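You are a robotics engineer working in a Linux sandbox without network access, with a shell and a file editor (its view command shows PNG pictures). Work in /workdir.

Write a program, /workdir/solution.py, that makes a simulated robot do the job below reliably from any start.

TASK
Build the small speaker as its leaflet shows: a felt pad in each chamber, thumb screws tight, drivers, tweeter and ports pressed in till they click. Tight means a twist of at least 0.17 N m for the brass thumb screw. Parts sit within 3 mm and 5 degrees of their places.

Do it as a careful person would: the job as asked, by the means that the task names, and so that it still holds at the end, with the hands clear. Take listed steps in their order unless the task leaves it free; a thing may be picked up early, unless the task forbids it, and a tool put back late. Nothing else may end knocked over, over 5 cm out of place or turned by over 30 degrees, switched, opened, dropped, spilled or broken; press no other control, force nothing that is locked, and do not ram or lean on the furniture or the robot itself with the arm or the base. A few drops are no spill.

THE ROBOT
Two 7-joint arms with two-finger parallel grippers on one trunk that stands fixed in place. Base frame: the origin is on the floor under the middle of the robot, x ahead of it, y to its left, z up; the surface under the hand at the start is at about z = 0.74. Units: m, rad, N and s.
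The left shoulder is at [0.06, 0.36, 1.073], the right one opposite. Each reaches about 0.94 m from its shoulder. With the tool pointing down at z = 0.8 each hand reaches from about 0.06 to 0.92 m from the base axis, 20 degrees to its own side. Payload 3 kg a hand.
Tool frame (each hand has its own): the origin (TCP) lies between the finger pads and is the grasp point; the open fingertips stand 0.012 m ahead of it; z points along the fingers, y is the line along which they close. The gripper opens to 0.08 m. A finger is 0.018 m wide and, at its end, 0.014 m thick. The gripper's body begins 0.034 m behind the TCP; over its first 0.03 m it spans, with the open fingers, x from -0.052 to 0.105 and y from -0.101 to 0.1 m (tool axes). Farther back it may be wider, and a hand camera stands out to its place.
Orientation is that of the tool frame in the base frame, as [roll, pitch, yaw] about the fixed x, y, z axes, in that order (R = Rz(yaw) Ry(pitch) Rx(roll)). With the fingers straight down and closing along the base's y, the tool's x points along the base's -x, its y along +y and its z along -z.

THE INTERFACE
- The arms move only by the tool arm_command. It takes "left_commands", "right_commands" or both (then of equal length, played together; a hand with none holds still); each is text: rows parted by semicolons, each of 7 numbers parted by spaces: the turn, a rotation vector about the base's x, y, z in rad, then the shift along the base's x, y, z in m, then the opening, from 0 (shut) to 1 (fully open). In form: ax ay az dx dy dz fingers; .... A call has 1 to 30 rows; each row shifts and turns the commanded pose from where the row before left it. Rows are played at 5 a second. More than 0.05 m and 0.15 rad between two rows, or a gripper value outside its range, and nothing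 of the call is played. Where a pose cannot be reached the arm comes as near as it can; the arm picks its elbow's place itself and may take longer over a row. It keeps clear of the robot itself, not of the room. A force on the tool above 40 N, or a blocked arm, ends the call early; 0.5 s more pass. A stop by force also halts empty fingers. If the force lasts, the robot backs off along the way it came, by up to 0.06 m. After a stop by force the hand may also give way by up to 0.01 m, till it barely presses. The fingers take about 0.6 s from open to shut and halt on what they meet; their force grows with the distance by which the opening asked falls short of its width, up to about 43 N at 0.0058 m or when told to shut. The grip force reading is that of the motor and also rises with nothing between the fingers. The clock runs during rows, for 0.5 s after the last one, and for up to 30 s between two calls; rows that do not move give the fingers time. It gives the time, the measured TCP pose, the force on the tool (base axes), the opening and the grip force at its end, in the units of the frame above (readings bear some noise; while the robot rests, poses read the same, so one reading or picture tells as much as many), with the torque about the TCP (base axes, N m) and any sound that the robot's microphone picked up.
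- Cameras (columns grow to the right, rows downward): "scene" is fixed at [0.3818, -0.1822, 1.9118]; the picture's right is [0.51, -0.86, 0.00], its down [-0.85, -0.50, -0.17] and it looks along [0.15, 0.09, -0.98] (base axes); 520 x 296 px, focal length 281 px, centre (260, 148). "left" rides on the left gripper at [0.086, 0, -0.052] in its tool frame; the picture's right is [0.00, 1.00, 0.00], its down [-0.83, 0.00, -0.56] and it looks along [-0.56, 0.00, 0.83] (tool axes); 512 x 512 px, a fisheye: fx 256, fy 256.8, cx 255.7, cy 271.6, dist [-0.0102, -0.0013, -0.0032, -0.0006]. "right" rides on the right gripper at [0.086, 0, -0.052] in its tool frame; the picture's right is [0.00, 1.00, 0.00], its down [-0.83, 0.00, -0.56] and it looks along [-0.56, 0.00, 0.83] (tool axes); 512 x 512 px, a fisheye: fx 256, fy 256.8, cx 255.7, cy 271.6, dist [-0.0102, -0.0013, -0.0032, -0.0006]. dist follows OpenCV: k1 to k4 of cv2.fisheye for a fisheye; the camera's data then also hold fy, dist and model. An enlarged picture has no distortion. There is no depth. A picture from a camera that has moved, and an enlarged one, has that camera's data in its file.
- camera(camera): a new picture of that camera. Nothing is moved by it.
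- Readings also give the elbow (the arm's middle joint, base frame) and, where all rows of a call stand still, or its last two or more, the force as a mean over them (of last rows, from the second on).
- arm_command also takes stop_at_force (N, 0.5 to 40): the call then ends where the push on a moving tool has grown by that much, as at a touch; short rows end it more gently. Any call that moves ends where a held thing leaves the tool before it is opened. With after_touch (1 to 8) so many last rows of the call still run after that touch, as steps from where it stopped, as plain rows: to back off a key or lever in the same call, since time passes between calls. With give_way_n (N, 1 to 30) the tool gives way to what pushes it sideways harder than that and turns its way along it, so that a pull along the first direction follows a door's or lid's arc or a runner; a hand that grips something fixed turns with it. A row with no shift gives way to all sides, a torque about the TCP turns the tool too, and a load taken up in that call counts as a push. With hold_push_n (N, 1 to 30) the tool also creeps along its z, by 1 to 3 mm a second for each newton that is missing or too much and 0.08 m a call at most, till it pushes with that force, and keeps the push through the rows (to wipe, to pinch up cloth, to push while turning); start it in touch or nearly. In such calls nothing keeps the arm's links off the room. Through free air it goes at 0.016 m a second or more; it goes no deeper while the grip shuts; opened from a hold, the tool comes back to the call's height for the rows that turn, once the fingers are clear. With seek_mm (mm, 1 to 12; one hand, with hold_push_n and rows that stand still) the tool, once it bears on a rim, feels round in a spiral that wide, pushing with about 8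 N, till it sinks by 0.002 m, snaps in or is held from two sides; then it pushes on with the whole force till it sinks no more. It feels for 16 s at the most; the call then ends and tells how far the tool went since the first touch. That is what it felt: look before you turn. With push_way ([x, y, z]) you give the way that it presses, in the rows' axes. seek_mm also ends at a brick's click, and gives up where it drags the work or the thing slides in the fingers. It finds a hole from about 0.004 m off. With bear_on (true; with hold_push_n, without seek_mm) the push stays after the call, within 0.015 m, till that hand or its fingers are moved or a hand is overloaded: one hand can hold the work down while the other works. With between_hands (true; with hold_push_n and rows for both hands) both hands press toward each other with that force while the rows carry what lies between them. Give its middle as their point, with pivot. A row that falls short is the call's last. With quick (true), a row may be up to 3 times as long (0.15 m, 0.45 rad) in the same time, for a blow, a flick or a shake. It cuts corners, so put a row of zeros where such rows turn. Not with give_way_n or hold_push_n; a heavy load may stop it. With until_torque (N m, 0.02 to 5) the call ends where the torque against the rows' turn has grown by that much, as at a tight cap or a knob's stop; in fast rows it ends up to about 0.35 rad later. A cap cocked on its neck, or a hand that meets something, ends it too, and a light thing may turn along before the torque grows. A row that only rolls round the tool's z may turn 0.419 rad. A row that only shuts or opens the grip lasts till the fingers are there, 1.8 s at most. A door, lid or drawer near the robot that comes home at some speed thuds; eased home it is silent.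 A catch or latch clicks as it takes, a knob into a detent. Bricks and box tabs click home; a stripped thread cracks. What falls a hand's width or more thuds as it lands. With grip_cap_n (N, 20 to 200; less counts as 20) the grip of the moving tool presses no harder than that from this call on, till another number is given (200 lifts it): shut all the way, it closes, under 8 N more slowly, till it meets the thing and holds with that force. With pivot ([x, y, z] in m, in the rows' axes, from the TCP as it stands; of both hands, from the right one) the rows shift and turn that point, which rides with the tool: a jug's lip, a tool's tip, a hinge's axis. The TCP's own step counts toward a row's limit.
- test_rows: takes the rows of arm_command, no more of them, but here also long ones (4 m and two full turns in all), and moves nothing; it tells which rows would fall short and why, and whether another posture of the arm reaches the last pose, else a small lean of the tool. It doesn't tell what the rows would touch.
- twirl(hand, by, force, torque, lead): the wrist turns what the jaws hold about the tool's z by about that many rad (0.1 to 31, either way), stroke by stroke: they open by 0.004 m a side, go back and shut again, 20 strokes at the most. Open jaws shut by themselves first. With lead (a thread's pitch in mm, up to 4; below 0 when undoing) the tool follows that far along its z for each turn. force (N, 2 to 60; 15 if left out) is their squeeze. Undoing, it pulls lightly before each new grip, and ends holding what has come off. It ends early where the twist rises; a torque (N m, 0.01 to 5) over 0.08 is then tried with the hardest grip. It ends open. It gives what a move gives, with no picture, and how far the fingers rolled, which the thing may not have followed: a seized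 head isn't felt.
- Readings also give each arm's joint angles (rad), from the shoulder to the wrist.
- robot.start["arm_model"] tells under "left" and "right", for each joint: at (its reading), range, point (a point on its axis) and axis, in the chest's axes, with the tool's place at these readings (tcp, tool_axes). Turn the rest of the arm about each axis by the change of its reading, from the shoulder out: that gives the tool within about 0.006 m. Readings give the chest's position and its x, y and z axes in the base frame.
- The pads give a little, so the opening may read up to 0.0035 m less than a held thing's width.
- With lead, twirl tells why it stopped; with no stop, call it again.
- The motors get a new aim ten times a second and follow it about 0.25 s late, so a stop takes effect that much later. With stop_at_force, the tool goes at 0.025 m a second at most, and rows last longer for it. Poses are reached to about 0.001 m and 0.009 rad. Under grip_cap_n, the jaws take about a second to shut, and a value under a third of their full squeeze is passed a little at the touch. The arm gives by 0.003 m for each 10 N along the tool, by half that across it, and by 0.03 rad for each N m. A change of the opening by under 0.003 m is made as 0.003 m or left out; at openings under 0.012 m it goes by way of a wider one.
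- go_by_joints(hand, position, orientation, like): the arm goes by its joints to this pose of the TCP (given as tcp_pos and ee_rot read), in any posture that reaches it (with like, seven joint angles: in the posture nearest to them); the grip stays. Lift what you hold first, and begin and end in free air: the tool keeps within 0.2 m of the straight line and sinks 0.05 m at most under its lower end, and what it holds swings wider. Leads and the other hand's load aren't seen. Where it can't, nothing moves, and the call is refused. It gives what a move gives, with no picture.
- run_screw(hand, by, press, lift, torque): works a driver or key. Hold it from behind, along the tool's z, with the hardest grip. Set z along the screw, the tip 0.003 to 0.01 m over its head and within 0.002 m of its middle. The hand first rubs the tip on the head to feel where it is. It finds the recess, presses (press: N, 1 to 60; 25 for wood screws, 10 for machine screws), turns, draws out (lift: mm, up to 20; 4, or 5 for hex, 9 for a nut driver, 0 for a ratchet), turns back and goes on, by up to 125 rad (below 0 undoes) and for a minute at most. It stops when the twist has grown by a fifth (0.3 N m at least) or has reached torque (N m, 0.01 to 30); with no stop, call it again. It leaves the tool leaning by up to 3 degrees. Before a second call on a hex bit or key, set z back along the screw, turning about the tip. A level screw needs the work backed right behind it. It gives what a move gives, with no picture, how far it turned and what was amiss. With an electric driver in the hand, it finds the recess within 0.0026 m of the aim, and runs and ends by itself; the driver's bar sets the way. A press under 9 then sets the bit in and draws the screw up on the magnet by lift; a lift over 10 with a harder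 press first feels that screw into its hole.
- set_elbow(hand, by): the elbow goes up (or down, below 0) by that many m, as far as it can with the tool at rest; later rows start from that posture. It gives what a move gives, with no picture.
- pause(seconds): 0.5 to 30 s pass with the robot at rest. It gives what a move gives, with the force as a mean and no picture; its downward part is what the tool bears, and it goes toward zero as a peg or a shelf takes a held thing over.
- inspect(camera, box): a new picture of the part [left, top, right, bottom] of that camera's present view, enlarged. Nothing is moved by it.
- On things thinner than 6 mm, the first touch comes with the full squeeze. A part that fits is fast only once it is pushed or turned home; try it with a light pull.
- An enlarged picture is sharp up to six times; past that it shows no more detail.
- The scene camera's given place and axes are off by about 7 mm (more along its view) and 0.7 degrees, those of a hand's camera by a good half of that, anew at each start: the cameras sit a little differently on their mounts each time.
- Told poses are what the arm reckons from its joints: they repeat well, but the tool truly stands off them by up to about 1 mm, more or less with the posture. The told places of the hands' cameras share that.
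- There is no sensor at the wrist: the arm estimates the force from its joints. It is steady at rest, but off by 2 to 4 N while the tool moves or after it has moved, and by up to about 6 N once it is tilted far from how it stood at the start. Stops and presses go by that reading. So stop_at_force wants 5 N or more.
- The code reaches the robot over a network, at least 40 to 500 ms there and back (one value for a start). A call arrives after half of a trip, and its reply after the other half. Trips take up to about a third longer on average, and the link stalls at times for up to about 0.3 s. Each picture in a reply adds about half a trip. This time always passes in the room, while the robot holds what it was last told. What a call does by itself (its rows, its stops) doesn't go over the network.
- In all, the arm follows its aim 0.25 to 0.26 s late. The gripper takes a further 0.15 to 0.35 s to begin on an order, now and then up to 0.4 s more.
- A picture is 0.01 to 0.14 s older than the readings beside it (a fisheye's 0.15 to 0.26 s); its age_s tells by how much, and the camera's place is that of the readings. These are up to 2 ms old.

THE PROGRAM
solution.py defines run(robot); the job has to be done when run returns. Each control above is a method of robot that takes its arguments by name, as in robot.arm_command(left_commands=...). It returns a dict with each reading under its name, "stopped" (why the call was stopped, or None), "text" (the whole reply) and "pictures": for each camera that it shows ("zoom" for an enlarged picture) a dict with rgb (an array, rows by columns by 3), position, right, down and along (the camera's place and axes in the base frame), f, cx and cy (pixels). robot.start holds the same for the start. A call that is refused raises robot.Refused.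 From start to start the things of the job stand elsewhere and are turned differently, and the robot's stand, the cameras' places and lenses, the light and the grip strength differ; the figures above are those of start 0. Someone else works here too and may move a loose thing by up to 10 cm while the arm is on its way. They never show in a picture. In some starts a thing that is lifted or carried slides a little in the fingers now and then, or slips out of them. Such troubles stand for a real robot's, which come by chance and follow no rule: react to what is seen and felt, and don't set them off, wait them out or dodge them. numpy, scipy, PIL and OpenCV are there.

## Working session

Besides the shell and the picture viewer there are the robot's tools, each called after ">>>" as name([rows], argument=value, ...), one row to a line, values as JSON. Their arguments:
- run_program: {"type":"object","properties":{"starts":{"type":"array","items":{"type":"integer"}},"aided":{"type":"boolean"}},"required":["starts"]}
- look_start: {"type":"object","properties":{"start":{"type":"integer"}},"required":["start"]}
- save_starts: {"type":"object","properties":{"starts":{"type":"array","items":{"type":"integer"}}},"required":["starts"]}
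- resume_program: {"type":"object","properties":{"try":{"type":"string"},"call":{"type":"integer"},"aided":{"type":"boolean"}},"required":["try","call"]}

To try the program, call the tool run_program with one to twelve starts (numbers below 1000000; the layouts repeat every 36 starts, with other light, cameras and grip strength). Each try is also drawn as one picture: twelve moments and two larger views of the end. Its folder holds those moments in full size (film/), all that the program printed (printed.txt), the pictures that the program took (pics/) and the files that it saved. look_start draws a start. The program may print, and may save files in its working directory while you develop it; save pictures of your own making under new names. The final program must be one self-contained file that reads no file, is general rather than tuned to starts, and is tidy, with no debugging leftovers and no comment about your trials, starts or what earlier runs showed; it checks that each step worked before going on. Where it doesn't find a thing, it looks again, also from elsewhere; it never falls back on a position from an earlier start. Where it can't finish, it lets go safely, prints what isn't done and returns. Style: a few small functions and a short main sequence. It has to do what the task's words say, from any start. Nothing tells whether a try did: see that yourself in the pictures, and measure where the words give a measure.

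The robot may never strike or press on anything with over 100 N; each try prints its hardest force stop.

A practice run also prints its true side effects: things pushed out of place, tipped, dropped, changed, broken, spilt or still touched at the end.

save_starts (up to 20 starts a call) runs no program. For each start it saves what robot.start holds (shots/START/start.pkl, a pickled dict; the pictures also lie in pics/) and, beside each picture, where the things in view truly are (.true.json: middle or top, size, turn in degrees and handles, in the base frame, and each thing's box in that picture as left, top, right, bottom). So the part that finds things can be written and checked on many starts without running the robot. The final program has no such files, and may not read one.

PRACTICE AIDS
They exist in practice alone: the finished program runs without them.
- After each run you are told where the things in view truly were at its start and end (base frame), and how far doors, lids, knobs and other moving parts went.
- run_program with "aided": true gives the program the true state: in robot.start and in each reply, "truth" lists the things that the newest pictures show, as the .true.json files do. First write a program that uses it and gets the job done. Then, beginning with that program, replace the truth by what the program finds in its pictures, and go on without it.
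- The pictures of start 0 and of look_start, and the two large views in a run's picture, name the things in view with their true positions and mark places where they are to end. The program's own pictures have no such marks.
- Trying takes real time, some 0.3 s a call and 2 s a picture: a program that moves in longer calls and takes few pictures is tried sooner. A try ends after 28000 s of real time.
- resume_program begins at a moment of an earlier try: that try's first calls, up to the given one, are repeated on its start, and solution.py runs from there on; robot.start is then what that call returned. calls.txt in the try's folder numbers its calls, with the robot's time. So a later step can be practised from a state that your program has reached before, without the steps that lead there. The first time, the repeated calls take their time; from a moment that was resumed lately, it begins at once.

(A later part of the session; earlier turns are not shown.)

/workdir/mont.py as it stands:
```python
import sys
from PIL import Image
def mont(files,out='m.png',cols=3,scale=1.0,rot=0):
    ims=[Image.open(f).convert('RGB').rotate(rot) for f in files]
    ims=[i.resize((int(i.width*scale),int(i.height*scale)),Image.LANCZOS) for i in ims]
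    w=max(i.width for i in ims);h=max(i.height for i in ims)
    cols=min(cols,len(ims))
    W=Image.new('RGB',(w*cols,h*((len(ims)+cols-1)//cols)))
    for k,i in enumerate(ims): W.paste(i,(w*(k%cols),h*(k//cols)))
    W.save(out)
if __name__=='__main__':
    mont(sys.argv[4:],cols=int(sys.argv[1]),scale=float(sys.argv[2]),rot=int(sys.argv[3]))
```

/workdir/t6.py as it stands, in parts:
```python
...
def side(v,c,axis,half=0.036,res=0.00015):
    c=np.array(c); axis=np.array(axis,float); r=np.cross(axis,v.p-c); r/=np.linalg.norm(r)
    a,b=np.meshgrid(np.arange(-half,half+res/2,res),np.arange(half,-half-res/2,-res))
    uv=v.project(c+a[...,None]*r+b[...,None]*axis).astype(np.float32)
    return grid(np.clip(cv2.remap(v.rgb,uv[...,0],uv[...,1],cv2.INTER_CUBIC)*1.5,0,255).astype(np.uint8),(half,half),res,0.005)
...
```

View /workdir/m.png

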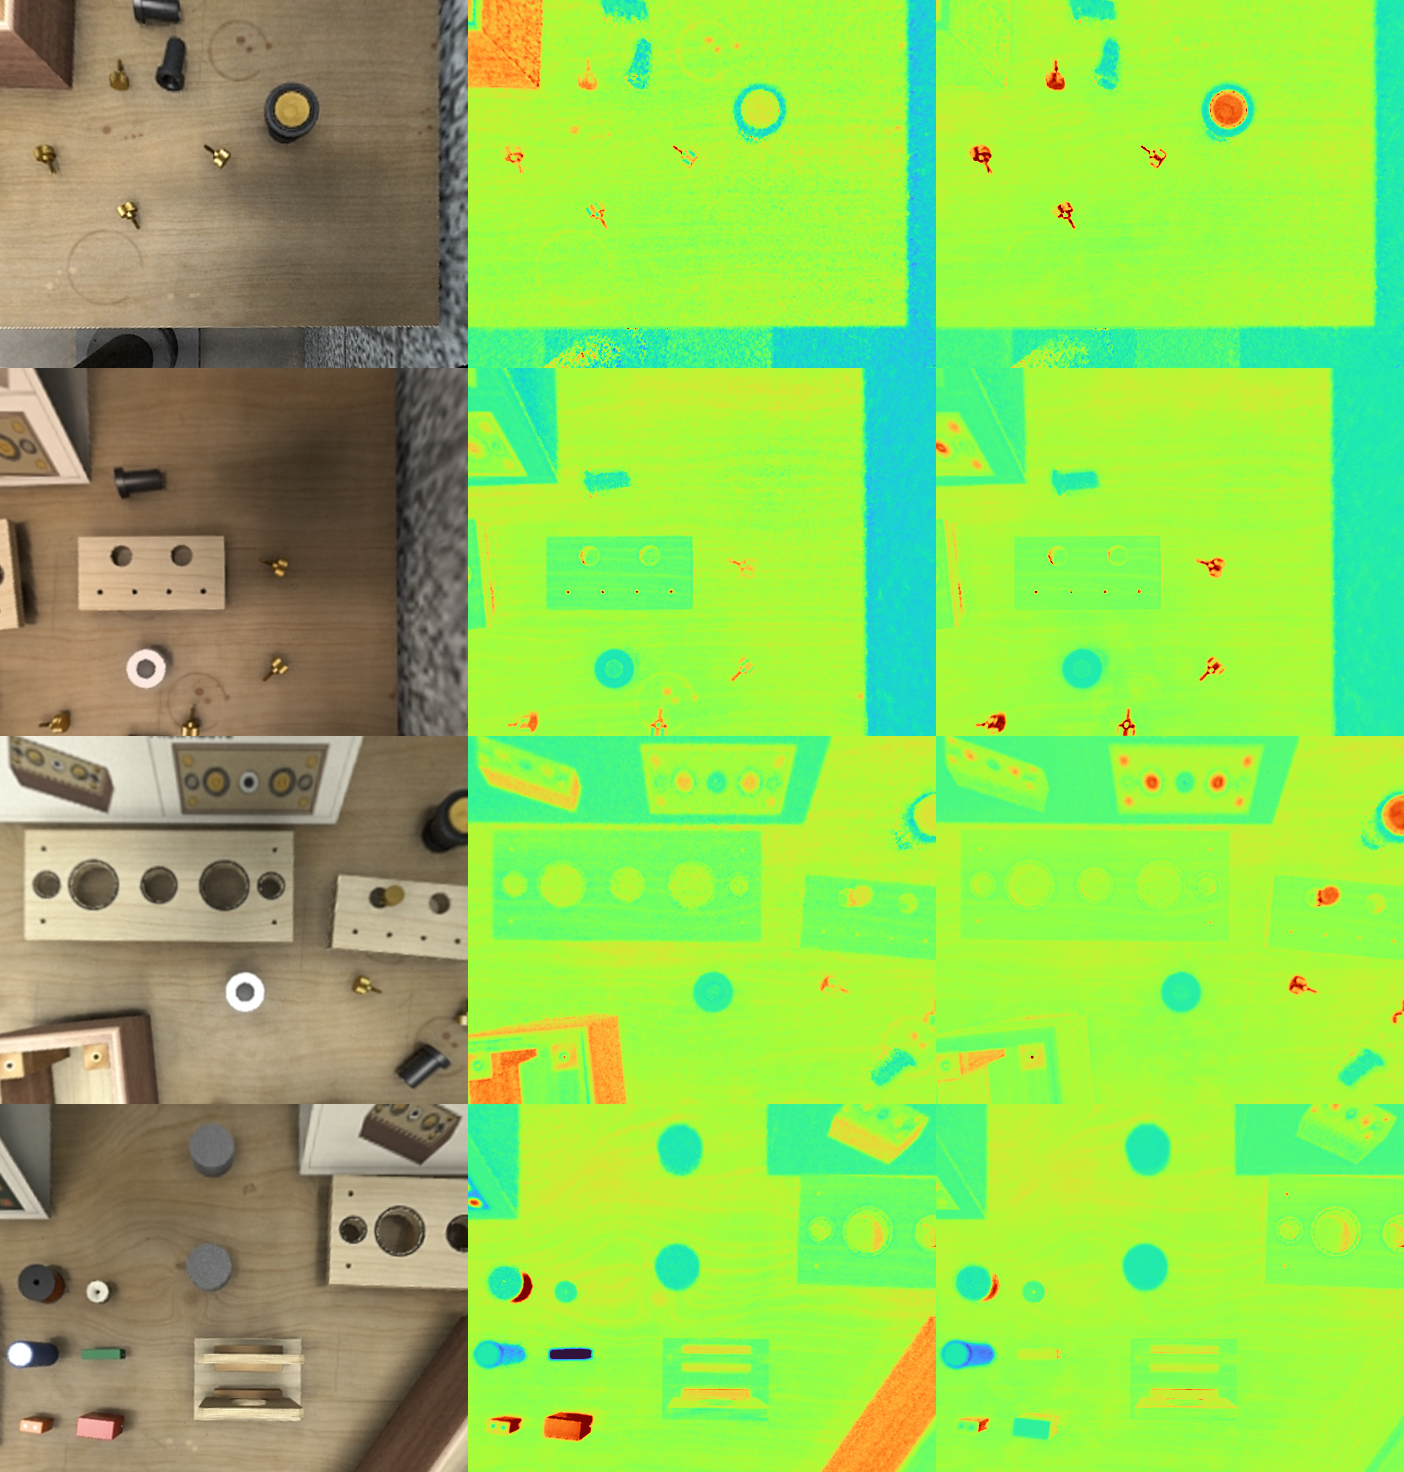

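```bash
cd /workdir; mkdir -p old; mv src/* old/; cat > src/a_geom.py <<'E'
import time

import cv2
import numpy as np
from scipy.optimize import least_squares
from scipy.spatial.transform import Rotation

PI = np.pi
UP = np.array([0.0, 0.0, 1.0])
TABLE = 0.74


# ---------------------------------------------------------------- frames

def rot(v):
    return cv2.Rodrigues(np.asarray(v, float))[0]


def rotvec(R):
    return Rotation.from_matrix(R).as_rotvec()


def unit(v):
    return v / np.maximum(np.linalg.norm(v, axis=-1, keepdims=True), 1e-12)


def dist(a, b):
    return float(np.linalg.norm(np.asarray(a) - b))


def wrap(a, period=2 * PI):
    return (a + period / 2) % period - period / 2


def frame(p=(0, 0, 0), R=np.eye(3)):
    T = np.eye(4)
    T[:3, :3], T[:3, 3] = R, p
    return T


def level(x, y, z, yaw=0.0):
    return frame((x, y, z), rot(UP * yaw))


def at(T, X):
    return np.asarray(X) @ T[:3, :3].T + T[:3, 3]


def inv(T):
    return np.linalg.inv(T)


def shifted(T, d):
    return frame(T[:3, 3] + d, T[:3, :3])


def nudged(T, x):
    """T shifted by x[:3] and turned by x[3:], both in its own axes."""
    return T @ frame(x[:3], rot(x[3:6]))


def heading(v):
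    return np.arctan2(v[1], v[0])


def tool(p, yaw, lean=0.0):
    """Fingers down, hand camera towards yaw; a lean above 0 lifts the camera's side."""
    return frame(p, rot(UP * yaw) @ np.diag([1.0, -1.0, -1.0]) @ rot([0, lean, 0]))


def along(p, axis):
    """A frame at p whose z is the given axis."""
    z = unit(np.asarray(axis, float))
    y = unit(np.cross(z, UP if abs(z[2]) < 0.9 else [1.0, 0, 0]))
    return frame(p, np.c_[np.cross(y, z), y, z])
E
cat > src/b_view.py <<'E'


# ---------------------------------------------------------------- pictures

class View:
    """One picture with its camera; mount corrects the told place of the camera."""

    def __init__(self, picture, mount):
        u, _, vt = np.linalg.svd(np.c_[picture['right'], picture['down'], picture['along']])
        self.told = frame(picture['position'], u @ vt)
        self.T = nudged(self.told, mount)
        self.focal = np.array([picture['f'], picture.get('fy', picture['f'])])
        self.centre = np.array([picture['cx'], picture['cy']])
        self.lens = picture.get('dist')
        self.rgb = picture['rgb'].astype(np.float32)
        self.grey = cv2.GaussianBlur(self.rgb.mean(2), (0, 0), 0.6)

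    @property
    def eye(self):
        return self.T[:3, 3]

    def project(self, X):
        c = (np.asarray(X) - self.eye) @ self.T[:3, :3]
        if self.lens is None:
            return c[..., :2] / np.maximum(c[..., 2:], 1e-4) * self.focal + self.centre
        r = np.maximum(np.hypot(c[..., 0], c[..., 1]), 1e-9)
        angle = np.arctan2(r, c[..., 2])
        bent = angle * np.polyval([*self.lens[::-1], 1], np.minimum(angle, 1.5) ** 2)
        return c[..., :2] * (bent / r)[..., None] * self.focal + self.centre

    def sample(self, image, X):
        return lookup(image, self.project(X))


def lookup(image, uv):
    uv = uv.astype(np.float32)
    return cv2.remap(image, uv[..., 0].copy(), uv[..., 1].copy(), cv2.INTER_LINEAR)


def grid(T, half, step):
    """Points of the xy plane of T; columns follow x and rows follow y."""
    x, y = (np.arange(-round(h / step), round(h / step) + 1) * step for h in np.broadcast_to(half, 2))
    x, y = np.meshgrid(x, y)
    return at(T, np.dstack([x, y, 0 * x]))


# ---------------------------------------------------------------- flat things, by their edges
# An edge model has one row for each point: its place, the way to the bright side,
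# and the normal of the face that must be in sight for the edge to show.

def line(a, b, bright, face=UP):
    n = max(2, int(dist(a, b) / 0.004))
    points = a + np.outer((np.arange(n) + 0.5) / n, np.subtract(b, a))
    return np.c_[points, np.tile(np.r_[bright, face], (n, 1))]


def ring(x, y, z, radius):
    n = 12 + 4 * int(radius / 0.004)
    a = np.arange(n) * 2 * PI / n
    out = np.c_[np.cos(a), np.sin(a), 0 * a]
    return np.c_[out * radius + [x, y, z], out, np.tile(UP, (n, 1))]


def oblong(hx, hy, z, bright, cut=0.003, wall=0):
    """bright is 1 for a bright outside, -1 for a bright inside; wall is the way its side faces."""
    sides = []
    for out, run, h, length in (([1, 0, 0], [0, 1, 0], hx, hy), ([0, 1, 0], [1, 0, 0], hy, hx)):
        for way in (np.array(out), -np.array(out)):
            middle, half = way * h + UP * z, np.multiply(run, length - cut)
            sides.append(line(middle - half, middle + half, way * bright, way * wall if wall else UP))
    return np.vstack(sides)


def edge_hits(view, T, edges, reach):
    """Looks for each model edge within reach (m): which are in sight, which are found, where, and their normals."""
    X = at(T, edges[:, :3])
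    bright, face = edges[:, 3:6] @ T[:3, :3].T, edges[:, 6:] @ T[:3, :3].T
    uv = view.project(X)
    run = view.project(X + 1e-3 * np.cross(T[:3, 2], bright)) - uv
    normal = unit(np.c_[-run[:, 1], run[:, 0]])
    scale = (normal * (view.project(X + 1e-3 * bright) - uv)).sum(1) * 1e3
    normal *= np.sign(scale)[:, None]
    steps = np.linspace(-1, 1, 25)
    s = steps * np.maximum(reach * np.abs(scale), 1.5)[:, None]
    P, d = uv[:, None] + s[..., None] * normal[:, None], 0.7 * normal[:, None]
    rise = lookup(view.grey, P + d) - lookup(view.grey, P - d)
    i, k = np.arange(len(X)), np.argmax(rise * (1 - 0.3 * steps ** 2), 1)
    weight = np.clip(rise - 0.7 * rise[i, k, None], 0, None) * (np.abs(s - s[i, k, None]) < 2)
    offset = (weight * s).sum(1) / np.maximum(weight.sum(1), 1e-9)
    seen = ((face * unit(view.eye - X)).sum(1) > 0.12) & (view.sample(view.clear, X[None])[0] > 0.99)
    return seen, seen & (rise[i, k] > 6) & (k > 0) & (k < 24), uv + offset[:, None] * normal, normal


def fit_edges(views, edges, place, spread, reaches):
    """Fits the numbers x of the pose place(x), each likely within its spread of 0.

    Returns x and the share of the edges in sight that were found where the fit puts them."""
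    x = np.zeros(len(spread))
    for reach in reaches:
        T = place(x)
        hits = [edge_hits(v, T, edges, reach) for v in views]

        def misses(x):
            X = at(place(x), edges[:, :3])
            off = [((v.project(X[ok]) - uv[ok]) * n[ok]).sum(1) for v, (_, ok, uv, n) in zip(views, hits)]
            return np.concatenate(off + [0.3 * x / spread])

        fit = least_squares(misses, x, loss='cauchy', f_scale=max(0.4, reach * 300), x_scale=spread, max_nfev=15)
        x = fit.x
    place(x)
    return x, (np.abs(fit.fun[:-len(x)]) < 1).sum() / max(sum(h[0].sum() for h in hits), 30)


def fit_pose(views, edges, T, spread, reaches=(0.005, 0.003, 0.002, 0.0015)):
    x, share = fit_edges(views, edges, lambda x: nudged(T, x), np.array(spread), reaches)
    return nudged(T, x), share
E
cat > src/c_arm.py <<'E'


# ---------------------------------------------------------------- the arms

class Chain:
    """The joints of one arm."""
    REST = np.array([0, 0.2, 0, 1.9, 0, 1.0, -0.8])
    PULL = np.array([0.05, 0.05, 0.5, 0.05, 0.25, 0.05, 0.01])

    def __init__(self, start, side):
        model = start['arm_model'][side]
        chest = frame(start['chest position'], np.array(start['chest axes']).T)
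        self.zero = np.array(model['at'])
        self.points, self.axes = at(chest, model['point']), unit(np.array(model['axis']) @ chest[:3, :3].T)
        self.tcp = chest @ frame(model['tcp'], np.array(model['tool_axes']).T)
        self.low, self.high = (np.array(model['range']) + [0.12, -0.12]).T
        self.low[3] = 0.6

    def forward(self, q):
        T, points, axes = np.eye(4), [], []
        for point, axis, turn in zip(self.points, self.axes, q - self.zero):
            points.append(at(T, point))
            axes.append(T[:3, :3] @ axis)
            R = rot(axis * turn)
            T = T @ frame(point - R @ point, R)
        return T @ self.tcp, np.array(points), np.array(axes)

    def joints(self, goal):
        """An elbow-up posture for the tool pose, or None if it is out of easy reach."""
        q = self.REST.copy()
        q[0] = heading(goal[:3, 3] - self.points[0]) * self.axes[0, 2]
        T, _, axes = self.forward(q)
        q[6] += wrap(rotvec(goal[:3, :3] @ rot(np.cross(T[:3, 2], goal[:3, 2])).T @ T[:3, :3].T) @ axes[6])
        for step in range(40):
            T, points, axes = self.forward(q)
            miss = np.r_[goal[:3, 3] - T[:3, 3], 0.3 * rotvec(goal[:3, :3] @ T[:3, :3].T)]
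            J = np.r_[np.cross(axes, T[:3, 3] - points).T, 0.3 * axes.T]
            back = J.T @ np.linalg.inv(J @ J.T + 1e-4 * np.eye(6))
            dq = back @ miss + (step < 30) * (np.eye(7) - back @ J) @ (self.PULL * (self.REST - q))
            q += dq / max(1, np.abs(dq).max() / 0.4)
            q[6] = self.REST[6] + wrap(q[6] - self.REST[6])
            q[:6] = np.clip(q, self.low, self.high)[:6]
        return q if np.linalg.norm(miss) < 5e-4 and self.low[6] < q[6] < self.high[6] else None


class Arm:
    def __init__(self, robot, side):
        self.robot, self.side = robot, side
        self.sign = 1 if side == 'left' else -1
        self.chain = Chain(robot.start, side)
        self.mount = np.zeros(6)
        self.jaws = 0.08
        self.note(robot.start)

    def note(self, reply, aim=None):
        """Takes in a reply. aim is the pose that was asked for; it counts if the tool got there."""
        read = lambda name: np.array(reply[f'{self.side}_{name}'])
        self.T = frame(read('tcp_pos'), Rotation.from_euler('xyz', read('ee_rot')).as_matrix())
        self.q, self.force, self.torque = read('joint angles'), read('ft_force'), read('wrist_torque')
        self.opening, self.squeeze = float(read('opening')), float(read('gripper_force'))
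        self.stopped, self.text = reply['stopped'], reply['text']
        there = aim is not None and not self.stopped and dist(aim[:3, 3], self.p) < 0.0015
        self.aim = aim if there else self.T
        return reply

    @property
    def p(self):
        return self.T[:3, 3]

    def play(self, steps, aim=None, **options):
        rows = ';'.join(' '.join(f'{v:.6f}' for v in (*step, self.jaws / 0.08)) for step in steps)
        return self.note(self.robot.arm_command(**{self.side + '_commands': rows}, **options), aim)

    def move(self, goal, step=0.025, **options):
        """A straight move of the tool."""
        turn, shift = rotvec(goal[:3, :3] @ self.aim[:3, :3].T), goal[:3, 3] - self.aim[:3, 3]
        n = int(np.clip(np.ceil(max(np.linalg.norm(shift) / step, np.linalg.norm(turn) / 0.12)), 1, 29))
        self.play([np.r_[turn, shift] / n] * n + [np.zeros(6)], goal, **options)

    def shift(self, d, **options):
        self.move(shifted(self.aim, d), **options)

    def set_jaws(self, width, **options):
        self.jaws = width
        self.play([np.zeros(6)] * 2, self.aim, **options)

    def swing(self, goal, q=None):
        q = self.chain.joints(goal) if q is None else q
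        euler = Rotation.from_matrix(goal[:3, :3]).as_euler('xyz')
        self.note(self.robot.go_by_joints(hand=self.side, position=goal[:3, 3].tolist(),
                                          orientation=euler.tolist(), like=q.tolist()), goal)

    def look(self):
        time.sleep(0.3)
        view = View(self.robot.camera(camera=self.side)['pictures'][self.side], self.mount)
        view.clear = np.zeros((512, 512), np.float32)
        cv2.circle(view.clear, (256, 271), 268, 1, -1)
        view.clear[:3] = view.clear[:, :3] = view.clear[:, -3:] = view.clear[420:] = 0
        return view

    def zoom(self, point, radius):
        """An enlarged picture of the ball of this radius round the point."""
        eye = View(self.robot.start['pictures'][self.side], self.mount) if False else None
E
cat > src/z_dev.py <<'E'


# ======== dev only
import pickle
np.set_printoptions(precision=4, suppress=True, linewidth=220)
LOG = open('log.txt', 'w')
def log(*a):
    print(*a, file=LOG, flush=True)
class Spy:
    def __init__(s, robot):
        s._r = robot; s.start = robot.start; s.Refused = robot.Refused; s.n = 0; s.truth = robot.start.get('truth', [])
    def __getattr__(s, name):
        if name.startswith('_'): raise AttributeError(name)
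        def f(**kw):
            s.n += 1
            opts = {k: v for k, v in kw.items() if not k.endswith('_commands') and k not in ('like', 'orientation', 'position')}
            try: r = getattr(s._r, name)(**kw)
            except s.Refused as e:
                log(f'  #{s.n} {name} {opts} REFUSED {e}'); raise
            if r.get('truth'): s.truth = r['truth']
            if name in ('camera', 'inspect'):
                log(f'  #{s.n} {name} {kw["camera"]}'); return r
            extra = [l for l in r['text'].split('\n') if not l.startswith(('left_', 'right_', 'chest', 'time_s', 'left joints', 'right joints'))]
            hs = [h for h in ('left', 'right') if kw.get('hand') == h or h + '_commands' in kw]
            opts.pop('hand', None)
            st = ' '.join(f"{h[0].upper()} p{r[h+'_tcp_pos']} F{r[h+'_ft_force']} T{r[h+'_wrist_torque']} w{r[h+'_opening']} g{r[h+'_gripper_force']}" for h in hs if h + '_tcp_pos' in r)
            log(f"  #{s.n} {name[:5]} t{r.get('time_s')} {st} {opts or ''} {extra or ''}".replace(', ', ','))
            return r
        return f
def tr(robot, name):
    return [(t['centre'], t['yaw'], t['tilt']) for t in robot.truth if name in t['name']]
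def show(T):
    return f"{T[:3,3].round(4)} yaw {np.degrees(heading(T[:3,0])):.2f} z {T[:3,2].round(3)}"
E
cat > src/x1.py <<'E'
SCREW_HOLES = [(sx * 0.131, sy * 0.041) for sx in (1, -1) for sy in (1, -1)]
CABINET = np.vstack([ring(x, y, -0.012, 0.0028) for x, y in SCREW_HOLES] + [oblong(0.1426, 0.0527, -0.012, 1, cut=0.026),
    oblong(0.1531, 0.0632, 0, 1, wall=-1), oblong(0.1531, 0.0632, -0.012, -1, wall=-1)])
BAFFLE = np.vstack([ring(x, y, 0, 0.003) for x, y in SCREW_HOLES] + [ring(0,0,0,0.0215)]+[ring(s*x,0,0,r) for s in (1,-1) for x,r in ((0.074,0.029),(0.1275,0.016))])
FLAT=[0.01,0.01,0.001,0.002,0.002,0.05]
def calibrate(A,T):
    V=[]
    az=heading(T[:3,3]-A.chain.points[0])
    for yaw,d in ((PI+A.sign*0.6,[0,0,0]),(A.sign*PI/2*1.1,[0,0.04,0]),(A.sign*0.1,[0,-0.04,0])):
        A.swing(tool(T[:3,3]+d+UP*0.13,az+yaw)); V.append(A.look())
    best=None
    for dz in (-0.012,-0.006,0,0.006):
        m0=np.array([0,0,dz,0,0,0])
        def place(x):
            for v in V: v.T=nudged(v.told,m0+x[3:])
            return T@level(x[0],x[1],0,x[2])
        x,sh=fit_edges(V,CABINET,place,np.array([.02,.02,.05,.004,.004,.008,.004,.004,.004]),[0.006,0.004,0.003,0.002])
        if best is None or sh>best[0]: best=(sh,place(x),m0+x[3:])
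    A.mount=best[2]; log('cal',A.side,best[0],show(best[1]),A.mount)
    return best[1]
def run(robot):
    robot=Spy(robot)
    L,R=Arm(robot,'left'),Arm(robot,'right')
    truth={}
    for t in robot.truth: truth.setdefault(t['name'],{})[tuple(t['centre'])]=t
    def get(n): return [(np.array(t['centre']),np.radians(t['yaw'])) for t in truth[n].values()]
    c,y=get('small speaker cabinet')[0]; cab=level(c[0],c[1],0.84,y)
    L.swing(tool([0.35,0.5,1.08],PI))
    calibrate(R,cab); R.swing(tool([0.35,-0.45,1.08],PI))
    cab=calibrate(L,cab)
    cy=heading(cab[:3,0])
    def pick_yaw(p,yaws):
        c=[(abs(q[6]+0.8),y) for y in yaws for q in [L.chain.joints(tool(p,y))] if q is not None]
        return min(c)[1]
    for (c,y),slot in zip(get('window brace'),(0.037,-0.037)):
        yaw=pick_yaw(c,[y,y+PI]); L.set_jaws(0.03)
        L.swing(tool([c[0],c[1],0.93],yaw)); L.look()
        L.move(tool([c[0],c[1],0.819],yaw)); L.set_jaws(0); L.look()
        L.shift(UP*0.13); L.look(); log(tr(robot,'brace'))
        p=at(cab,[slot,0,0]); yaw=pick_yaw(p,[cy+PI/2,cy-PI/2])
        L.swing(tool(p+UP*0.11,yaw)); L.move(tool(p+UP*0.08,yaw)); v=L.look(); log(tr(robot,'brace'))
        cab,sh=fit_pose([v],CABINET,cab,FLAT); log('cab',show(cab),sh)
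        p=at(cab,[slot,0,0]); L.move(tool(p+UP*0.08,yaw))
        L.move(tool(p-UP*0.026,yaw),step=0.005,stop_at_force=10); L.look(); log(tr(robot,'brace'))
        L.set_jaws(0.03); L.shift(UP*0.12); L.look(); log(tr(robot,'brace'))
    for (c,y),slot in zip(get('felt pad'),(0.085,0,-0.085)):
        yaw=PI; L.set_jaws(0.08)
        L.swing(tool([c[0],c[1],0.92],yaw)); L.look()
        L.move(tool([c[0],c[1],0.761],yaw)); L.set_jaws(0,grip_cap_n=20)
        L.shift(UP*0.16); L.look(); log(tr(robot,'felt'))
        p=at(cab,[slot,0,0]); yaw=pick_yaw(p,[cy+PI,cy])
        L.swing(tool(p+UP*0.08,yaw))
        L.move(tool(p-UP*0.025,yaw),step=0.005,stop_at_force=8); L.look(); log(tr(robot,'felt'))
        L.set_jaws(0.06); L.shift(UP*0.12); L.look(); log(tr(robot,'felt'))
    c,y=get('small baffle')[0]; baf=level(c[0],c[1],0.774,y)
    L.set_jaws(0.046,grip_cap_n=200)
    L.swing(tool(at(baf,[-0.033,0,0.13]),y-PI/2)); v=L.look()
    baf,sh=fit_pose([v],BAFFLE,baf,FLAT); log('baf',show(baf),sh,tr(robot,'baffle'))
    g=tool(at(baf,[-0.0329,0,0.001]),heading(baf[:3,0])-PI/2)
    L.move(shifted(g,UP*0.025)); L.move(g,step=0.005,stop_at_force=8); L.set_jaws(0); L.look()
    held=inv(L.T)@baf
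    L.shift(UP*0.14); v=L.look()
    b,sh=fit_pose([v],BAFFLE,L.T@held,[.003,.003,.003,.05,.05,.05]); log('held',show(held),show(inv(L.T)@b),show(b),sh,tr(robot,'baffle'))
    opts=[cab@level(0,0,0.07,a)@inv(held) for a in (0,PI)]
    k=min((abs(q[6]),k) for k,o in enumerate(opts) for q in [L.chain.joints(o)] if q is not None)[1]
    cab=cab@level(0,0,0,PI*k)
    L.swing(opts[k]); L.move(cab@level(0,0,0.02)@inv(held)); v=L.look()
    b,sh=fit_pose([v],BAFFLE,L.T@held,[.003,.003,.003,.05,.05,.05]); held=inv(L.T)@b; log('held',show(held),show(b),sh,tr(robot,'baffle'))
    c2,sh=fit_pose([v],CABINET,cab,FLAT); log('cab',show(cab),show(c2),sh)
    L.move(cab@level(0,0,0.018)@inv(held))
    L.move(cab@level(0,0,-0.004)@inv(held),step=0.003,stop_at_force=10); L.look(); log(tr(robot,'baffle'),tr(robot,'cabinet'))
    L.set_jaws(0.046); L.shift(UP*0.12); v=L.look(); log(tr(robot,'baffle'),tr(robot,'cabinet'))
    b,sh=fit_pose([v],BAFFLE,cab,[.003,.003,.003,.05,.05,.05]); log('baf',show(b),sh)
    pickle.dump(dict(start=robot.start,Lm=L.mount,Rm=R.mount,cab=cab,baf=b,truth=truth,n=robot.n),open('state.pkl','wb'))
E
cat src/a_geom.py src/b_view.py src/c_arm.py src/z_dev.py src/x1.py > solution.py
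```

```text
(no output)
```

>>> run_program(starts=[2], aided=true)

```text
start 2: the program ran to its end; ended at 169 s after 105 calls; force stops 0; side effects: none; picture: runs/006_start2/film.png
truly, at the start (base frame, m): small speaker cabinet middle [0.439, 0.057, 0.79], turned 161.0 degrees; window brace middle [0.511, 0.323, 0.787], turned -80.0 degrees; window brace middle [0.563, 0.332, 0.787], turned -80.0 degrees; felt pad middle [0.655, 0.337, 0.75], turned -59.0 degrees; felt pad middle [0.748, 0.347, 0.75], turned -146.0 degrees; felt pad middle [0.767, 0.251, 0.75], turned -90.0 degrees; small baffle middle [0.705, 0.047, 0.768], turned -85.0 degrees; brass thumb screw middle [0.54, -0.135, 0.751], turned 96.0 degrees; brass thumb screw middle [0.543, -0.303, 0.751], turned -6.0 degrees; brass thumb screw middle [0.732, -0.402, 0.751], turned 70.0 degrees; brass thumb screw middle [0.601, -0.402, 0.751], turned 133.0 degrees; cone driver middle [0.416, -0.174, 0.762], turned -165.0 degrees; cone driver middle [0.45, -0.326, 0.762], turned -110.0 degrees; dome tweeter middle [0.608, -0.253, 0.753], turned 39.0 degrees; port tube middle [0.831, -0.243, 0.755], turned 4.0 degrees; port tube middle [0.506, -0.248, 0.755], turned -167.0 degrees
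truly, at the end (base frame, m): small speaker cabinet middle [0.439, 0.057, 0.79], turned 161.0 degrees; window brace middle [0.402, 0.068, 0.787], turned -109.0 degrees; window brace middle [0.475, 0.045, 0.787], turned -109.0 degrees; felt pad middle [0.657, 0.337, 0.75], turned -63.0 degrees; felt pad middle [0.441, 0.056, 0.759], turned -172.0 degrees; felt pad middle [0.521, 0.028, 0.759], turned -111.0 degrees; small baffle middle [0.705, 0.047, 0.768], turned -85.0 degrees; brass thumb screw middle [0.54, -0.135, 0.751], turned 96.0 degrees; brass thumb screw middle [0.543, -0.303, 0.751], turned -6.0 degrees; brass thumb screw middle [0.732, -0.402, 0.751], turned 70.0 degrees; brass thumb screw middle [0.601, -0.402, 0.751], turned 133.0 degrees; cone driver middle [0.416, -0.174, 0.762], turned -165.0 degrees; cone driver middle [0.45, -0.326, 0.762], turned -110.0 degrees; dome tweeter middle [0.608, -0.253, 0.753], turned 39.0 degrees; port tube middle [0.831, -0.243, 0.755], turned 4.0 degrees; port tube middle [0.506, -0.248, 0.755], turned -167.0 degrees
```

```bash
cd /workdir; cat $(ls -dt runs/*/ | head -1)log.txt | grep -v camera
```

```text
  #1 go_by t2.3 L p[0.3496,0.5,1.0795] F[-0.1,-0.3,-0.5] T[0.1,-0.03,0.08] w0.08 g0.1  
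  #2 go_by t4.3 R p[0.4389,0.0577,0.9695] F[1.0,-0.5,-1.0] T[0.03,0.08,-0.18] w0.08 g0.0  
  #4 go_by t8.3 R p[0.4393,0.0972,0.9697] F[0.5,-0.3,-1.2] T[-0.15,-0.06,-0.05] w0.08 g0.0  
  #6 go_by t11.9 R p[0.4387,0.0171,0.9699] F[0.7,0.2,-0.4] T[-0.16,0.07,0.03] w0.08 g0.0  
cal right 0.9987646695491044 [0.438  0.0571 0.84  ] yaw 161.65 z [0. 0. 1.] [-0.0039  0.0017  0.0013  0.0121  0.0111 -0.0056]
  #8 go_by t17.5 R p[0.3501,-0.45,1.0794] F[-0.6,-0.2,-0.1] T[-0.02,-0.09,-0.25] w0.08 g0.1  
  #9 go_by t20.1 L p[0.4386,0.0571,0.9695] F[-0.1,0.8,0.7] T[-0.09,0.02,0.01] w0.08 g0.1  
  #11 go_by t24.2 L p[0.4388,0.0974,0.9703] F[-1.0,0.9,0.3] T[-0.05,-0.18,-0.01] w0.08 g0.1  
  #13 go_by t27.5 L p[0.4389,0.017,0.9699] F[-0.4,1.3,-0.2] T[-0.07,0.0,0.06] w0.08 g0.1  
cal left 0.9627450980392157 [0.4405 0.0555 0.84  ] yaw 160.94 z [0. 0. 1.] [-0.0008  0.0002 -0.0076 -0.003   0.0016  0.001 ]
  #15 arm_c t30.2 L p[0.439,0.0171,0.9699] F[-0.3,1.2,-0.3] T[-0.06,0.0,0.07] w0.0299 g0.0  
  #16 go_by t33.2 L p[0.5111,0.3233,0.93] F[0.2,-0.3,0.2] T[0.09,0.1,0.14] w0.0299 g0.0  
  #18 arm_c t35.5 L p[0.5112,0.3233,0.8191] F[-1.3,0.1,1.5] T[0.14,-0.09,0.12] w0.0299 g0.1  
  #19 arm_c t36.9 L p[0.5113,0.3233,0.8192] F[-1.0,0.1,1.5] T[0.15,-0.1,0.13] w0.0087 g31.3  
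  #21 arm_c t39.4 L p[0.5111,0.3238,0.949] F[0.3,0.2,-0.3] T[0.05,0.05,0.05] w0.0087 g30.8  
[([0.51, 0.324, 0.917], -80.0, 0), ([0.562, 0.332, 0.787], -80.0, 0)]
  #23 go_by t42.0 L p[0.4062,0.0681,0.9496] F[0.3,0.9,-1.6] T[-0.05,-0.01,0.16] w0.0087 g31.4  
  #24 arm_c t44.0 L p[0.4055,0.0677,0.9202] F[-0.1,0.3,-0.3] T[0.05,0.15,0.0] w0.0087 g31.2  
[([0.405, 0.068, 0.888], -109.0, 0), ([0.562, 0.332, 0.787], -80.0, 0), ([0.537, 0.328, 0.753], -80.0, 0)]
cab [0.4406 0.0557 0.8404] yaw 160.97 z [-0.001  0.003  1.   ] 0.9282608695652174
  #26 arm_c t45.5 L p[0.4055,0.0678,0.9201] F[-0.1,0.4,-0.2] T[0.05,0.15,0.01] w0.0087 g31.4  
  #27 arm_c t47.7 L p[0.4061,0.0677,0.8907] F[-0.9,1.3,0.3] T[-0.28,-0.01,-0.01] w0.0087 g30.9 {'stop_at_force': 10} ["stopped in row 8 (left hand): the force on the tool changed by as much as was asked; the commanded pose now lies on the row's line,as far along as the tool got"]
[([0.405, 0.068, 0.858], -109.0, 0), ([0.562, 0.332, 0.787], -80.0, 0), ([0.537, 0.328, 0.753], -80.0, 0)]
  #29 arm_c t49.5 L p[0.4061,0.0677,0.8907] F[-0.9,1.0,-0.3] T[-0.27,0.01,-0.01] w0.0296 g0.1  
  #30 arm_c t51.3 L p[0.4057,0.0677,1.0112] F[-0.2,-0.2,-1.0] T[0.02,0.04,-0.02] w0.0296 g0.1  
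[([0.399, 0.066, 0.851], -110.0, 11), ([0.562, 0.332, 0.787], -80.0, 0)]
  #32 arm_c t52.9 L p[0.4057,0.0677,1.011] F[-0.2,-0.2,-1.0] T[0.03,0.04,-0.02] w0.0296 g0.1  
  #33 go_by t54.7 L p[0.5629,0.3324,0.9299] F[-0.5,0.3,0.8] T[-0.04,-0.18,0.02] w0.0296 g0.1  
  #35 arm_c t56.9 L p[0.5631,0.3318,0.8189] F[-0.9,0.6,0.6] T[0.04,-0.12,0.16] w0.0296 g0.1  
  #36 arm_c t58.3 L p[0.5632,0.3318,0.8191] F[-0.9,0.6,0.7] T[0.04,-0.12,0.17] w0.0087 g31.1  
  #38 arm_c t60.8 L p[0.563,0.3326,0.9496] F[-0.5,0.5,-0.2] T[-0.21,0.14,-0.03] w0.0087 g31.7  
[([0.399, 0.066, 0.851], -110.0, 11), ([0.562, 0.333, 0.917], -80.0, 0)]
  #40 go_by t63.2 L p[0.475,0.0431,0.9509] F[0.7,0.2,0.7] T[-0.11,0.22,0.15] w0.0087 g31.2  
  #41 arm_c t64.4 L p[0.4748,0.044,0.92] F[-0.2,0.0,0.4] T[-0.01,-0.06,0.13] w0.0087 g31.3  
[([0.399, 0.066, 0.851], -110.0, 11), ([0.475, 0.045, 0.888], -109.0, 0)]
cab [0.4406 0.0557 0.84  ] yaw 160.95 z [-0.001  0.001  1.   ] 0.8239130434782609
  #43 arm_c t65.9 L p[0.4748,0.0438,0.9201] F[-0.2,0.0,0.4] T[-0.01,-0.06,0.12] w0.0087 g30.9  
  #44 arm_c t71.0 L p[0.4752,0.0436,0.8194] F[0.4,0.5,-0.2] T[-0.12,-0.02,0.16] w0.0087 g30.8 {'stop_at_force': 10} ["stopped in row 23 (left hand): the force on the tool changed by as much as was asked; the commanded pose now lies on the row's line,as far along as the tool got"]
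[([0.402, 0.068, 0.787], -109.0, 0), ([0.475, 0.045, 0.787], -109.0, 0)]
  #46 arm_c t72.9 L p[0.4752,0.0436,0.8193] F[0.5,0.2,-0.6] T[-0.15,-0.03,0.17] w0.0296 g0.0  
  #47 arm_c t74.7 L p[0.4752,0.0433,0.9391] F[-0.4,-0.1,0.2] T[-0.07,0.05,0.05] w0.0296 g0.0  
[([0.402, 0.068, 0.787], -109.0, 0), ([0.475, 0.045, 0.787], -109.0, 0)]
  #49 arm_c t76.9 L p[0.4752,0.0433,0.9388] F[-0.4,-0.1,0.1] T[-0.08,0.05,0.04] w0.08 g0.0  
  #50 go_by t79.4 L p[0.655,0.3372,0.9204] F[-0.5,-0.9,0.6] T[0.04,-0.11,-0.21] w0.08 g0.0  
  #52 arm_c t82.1 L p[0.6551,0.3371,0.7609] F[-0.3,-0.1,0.1] T[-0.18,-0.03,0.14] w0.08 g0.0  
  #53 arm_c t84.3 L p[0.6551,0.3371,0.7613] F[-0.1,0.4,0.2] T[0.08,0.01,0.05] w0.0433 g8.2 {'grip_cap_n': 20} 
  #54 arm_c t85.7 L p[0.6548,0.3363,0.8133] F[-0.3,-0.1,0.0] T[-0.06,0.03,-0.06] w0.0111 g0.0  ['stopped in row 3 (left hand): the held thing left the tool; the commanded pose is now the measured one']
[([0.657, 0.337, 0.75], -63.0, 0), ([0.748, 0.347, 0.75], -146.0, 0), ([0.767, 0.251, 0.75], -90.0, 0)]
  #56 go_by t88.3 L p[0.36,0.0832,0.9205] F[-1.0,0.1,0.5] T[0.12,-0.21,0.13] w0.0 g6.2  
  #57 arm_c t93.3 L p[0.3605,0.0836,0.8146] F[-1.5,-0.5,0.5] T[0.06,0.05,0.15] w0.0 g6.1 {'stop_at_force': 8} 
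[([0.657, 0.337, 0.75], -63.0, 0), ([0.748, 0.347, 0.75], -146.0, 0), ([0.767, 0.251, 0.75], -90.0, 0)]
  #59 arm_c t95.3 L p[0.3606,0.0836,0.8147] F[-1.5,-0.4,0.5] T[0.05,0.06,0.15] w0.0597 g0.0  
  #60 arm_c t97.1 L p[0.3603,0.0837,0.9348] F[-0.6,0.4,0.6] T[0.06,-0.01,0.03] w0.0597 g0.0  
[([0.657, 0.337, 0.75], -63.0, 0), ([0.748, 0.347, 0.75], -146.0, 0), ([0.767, 0.251, 0.75], -90.0, 0)]
  #62 arm_c t99.0 L p[0.3604,0.0837,0.9347] F[-0.6,0.3,0.6] T[0.07,0.0,0.03] w0.0797 g0.0  
  #63 go_by t101.5 L p[0.748,0.3472,0.9197] F[0.3,0.7,0.7] T[-0.17,0.07,-0.05] w0.0797 g0.0  
  #65 arm_c t104.2 L p[0.7478,0.3465,0.7615] F[0.0,-1.0,0.4] T[0.04,0.08,0.02] w0.0797 g0.0  
  #66 arm_c t107.4 L p[0.7483,0.3464,0.7623] F[0.1,-1.4,2.9] T[0.09,0.02,-0.09] w0.0382 g15.4 {'grip_cap_n': 20} 
  #67 arm_c t109.6 L p[0.7476,0.3468,0.9219] F[-0.7,0.1,-1.0] T[-0.15,0.08,0.09] w0.0378 g17.2  
[([0.657, 0.337, 0.75], -63.0, 0), ([0.748, 0.347, 0.91], -153.0, 0), ([0.767, 0.251, 0.75], -90.0, 0)]
  #69 go_by t112.3 L p[0.4408,0.0555,0.92] F[-0.9,0.2,-0.6] T[0.02,-0.17,-0.06] w0.0378 g16.8  
  #70 arm_c t117.3 L p[0.4406,0.0558,0.815] F[0.1,0.3,1.3] T[-0.15,-0.01,0.14] w0.0378 g16.7 {'stop_at_force': 8} 
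[([0.657, 0.337, 0.75], -63.0, 0), ([0.44, 0.056, 0.803], -172.0, 0), ([0.767, 0.251, 0.75], -90.0, 0)]
  #72 arm_c t119.2 L p[0.4406,0.0558,0.8152] F[0.1,0.3,1.5] T[-0.15,0.0,0.14] w0.0598 g0.0  
  #73 arm_c t121.0 L p[0.4402,0.0552,0.9352] F[-0.7,0.8,0.9] T[-0.06,0.19,-0.04] w0.0598 g0.0  
[([0.657, 0.337, 0.75], -63.0, 0), ([0.441, 0.056, 0.759], -172.0, 0), ([0.767, 0.251, 0.75], -90.0, 0)]
  #75 arm_c t122.9 L p[0.4403,0.0551,0.9351] F[-0.6,0.8,0.8] T[-0.07,0.18,-0.04] w0.0798 g0.0  
  #76 go_by t125.2 L p[0.7672,0.2511,0.9203] F[-1.1,-0.1,0.9] T[0.03,0.07,-0.09] w0.0798 g0.1  
  #78 arm_c t127.9 L p[0.7672,0.2511,0.7614] F[-0.1,0.2,0.6] T[-0.18,-0.17,0.06] w0.0798 g0.1  
  #79 arm_c t131.1 L p[0.7674,0.2511,0.7626] F[-0.2,0.7,3.1] T[-0.35,-0.09,-0.09] w0.0381 g17.4 {'grip_cap_n': 20} 
  #80 arm_c t133.3 L p[0.7668,0.2511,0.9219] F[-0.1,-0.6,1.0] T[0.14,-0.1,-0.04] w0.038 g16.7  
[([0.657, 0.337, 0.75], -63.0, 0), ([0.441, 0.056, 0.759], -172.0, 0), ([0.767, 0.251, 0.909], -92.0, 0)]
  #82 go_by t135.7 L p[0.5208,0.028,0.9208] F[0.1,-0.2,0.3] T[-0.02,0.17,-0.02] w0.038 g16.7  
  #83 arm_c t140.7 L p[0.5206,0.028,0.8149] F[0.2,-0.1,-0.5] T[-0.16,0.16,-0.01] w0.038 g16.3 {'stop_at_force': 8} 
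[([0.657, 0.337, 0.75], -63.0, 0), ([0.441, 0.056, 0.759], -172.0, 0), ([0.521, 0.028, 0.803], -110.0, 0)]
  #85 arm_c t142.5 L p[0.5207,0.028,0.815] F[0.3,-0.1,-0.5] T[-0.3,0.01,0.13] w0.0601 g0.0  
  #86 arm_c t144.3 L p[0.521,0.0279,0.9352] F[-1.0,0.7,-0.3] T[-0.18,0.0,0.01] w0.0601 g0.1  
[([0.657, 0.337, 0.75], -63.0, 0), ([0.441, 0.056, 0.759], -172.0, 0), ([0.521, 0.028, 0.759], -111.0, 0)]
  #88 arm_c t146.0 L p[0.5208,0.028,0.935] F[-0.9,0.5,-0.3] T[-0.16,0.05,0.01] w0.046 g0.1 {'grip_cap_n': 200} 
  #89 go_by t147.7 L p[0.7023,0.0801,0.9042] F[-0.4,0.7,-0.1] T[-0.14,-0.06,-0.02] w0.046 g0.2  
baf [0.707  0.0452 0.7744] yaw -84.81 z [-0.    -0.001  1.   ] 1.0 [([0.705, 0.047, 0.768], -85.0, 0)]
  #91 arm_c t150.0 L p[0.7044,0.0778,0.8007] F[-0.8,-1.1,0.2] T[0.07,-0.1,-0.03] w0.046 g0.0  
  #92 arm_c t151.6 L p[0.7039,0.0775,0.7908] F[-0.8,0.5,0.7] T[-0.06,-0.06,0.19] w0.046 g0.0 {'stop_at_force': 8} ["stopped in row 5 (left hand): the force on the tool changed by as much as was asked; the commanded pose now lies on the row's line,as far along as the tool got"]
  #93 arm_c t153.2 L p[0.7041,0.0779,0.7913] F[-0.9,0.1,0.4] T[-0.15,-0.03,0.07] w0.0 g23.7  
  #95 arm_c t155.6 L p[0.704,0.078,0.9311] F[-0.4,0.9,0.7] T[-0.03,0.06,-0.03] w0.0 g23.5  
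held [-0.     -0.0328  0.0168] yaw -90.11 z [ 0.004  0.    -1.   ] [ 0.0011 -0.031   0.0151] yaw -88.46 z [-0.009  0.007 -1.   ] [0.7056 0.047  0.916 ] yaw -86.46 z [0.009 0.008 1.   ] 0.1377551020408163 [([0.705, 0.047, 0.768], -85.0, 0)]
  #97 go_by t159.3 L p[0.4713,0.0443,0.927] F[-0.3,0.2,1.1] T[0.05,-0.07,0.01] w0.0 g23.2  
  #98 arm_c t160.5 L p[0.4714,0.0455,0.8766] F[-0.6,-0.3,0.5] T[-0.17,0.13,0.15] w0.0 g22.8  
held [-0.002  -0.0344  0.0165] yaw -90.72 z [ 0.047  0.001 -0.999] [0.4383 0.0549 0.86  ] yaw 161.65 z [0.013 0.04  0.999] 0.17 [([0.705, 0.047, 0.768], -85.0, 0)]
cab [0.4406 0.0557 0.84  ] yaw 160.95 z [-0.001  0.001  1.   ] [0.4404 0.056  0.8403] yaw 161.03 z [-0.003  0.002  1.   ] 0.873589164785553
  #100 arm_c t162.0 L p[0.4735,0.0456,0.8749] F[-0.4,0.1,0.2] T[-0.08,-0.08,0.08] w0.0 g22.9  
  #101 arm_c t164.4 L p[0.4736,0.0456,0.8528] F[-0.1,0.0,0.1] T[0.06,0.06,0.08] w0.0 g23.1 {'stop_at_force': 10} 
[([0.705, 0.047, 0.768], -85.0, 0)] [([0.439, 0.057, 0.79], 161.0, 0)]
  #103 arm_c t166.5 L p[0.4736,0.0456,0.8529] F[-0.1,0.0,0.1] T[0.08,0.05,0.08] w0.0461 g0.0  
  #104 arm_c t168.3 L p[0.4732,0.0457,0.9727] F[0.0,0.4,0.4] T[-0.26,-0.1,-0.11] w0.0461 g0.1  
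[([0.705, 0.047, 0.768], -85.0, 0)] [([0.439, 0.057, 0.79], 161.0, 0)]
baf [0.4381 0.059  0.842 ] yaw 162.67 z [-0.031  0.077  0.997] 0.18518518518518517
```

```bash
cd /workdir; P=runs/006_start2/pics; ls $P/*left.png | xargs -n1 basename | tr '\n' ' '; python3 - <<'E'
import glob
from mont import mont
F=sorted(glob.glob('runs/006_start2/pics/*_left.png'))
mont([F[i] for i in (4,5,7,8,9,16,21,27,28)],cols=3)
E
```

```text
000_left.png 012_left.png 015_left.png 017_left.png 021_left.png 025_left.png 027_left.png 031_left.png 035_left.png 038_left.png 042_left.png 046_left.png 048_left.png 052_left.png 056_left.png 059_left.png 063_left.png 068_left.png 073_left.png 076_left.png 080_left.png 085_left.png 089_left.png 092_left.png 096_left.png 101_left.png 105_left.png 108_left.png 111_left.png 116_left.png 118_left.png 122_left.png 126_left.png 129_left.png 
```

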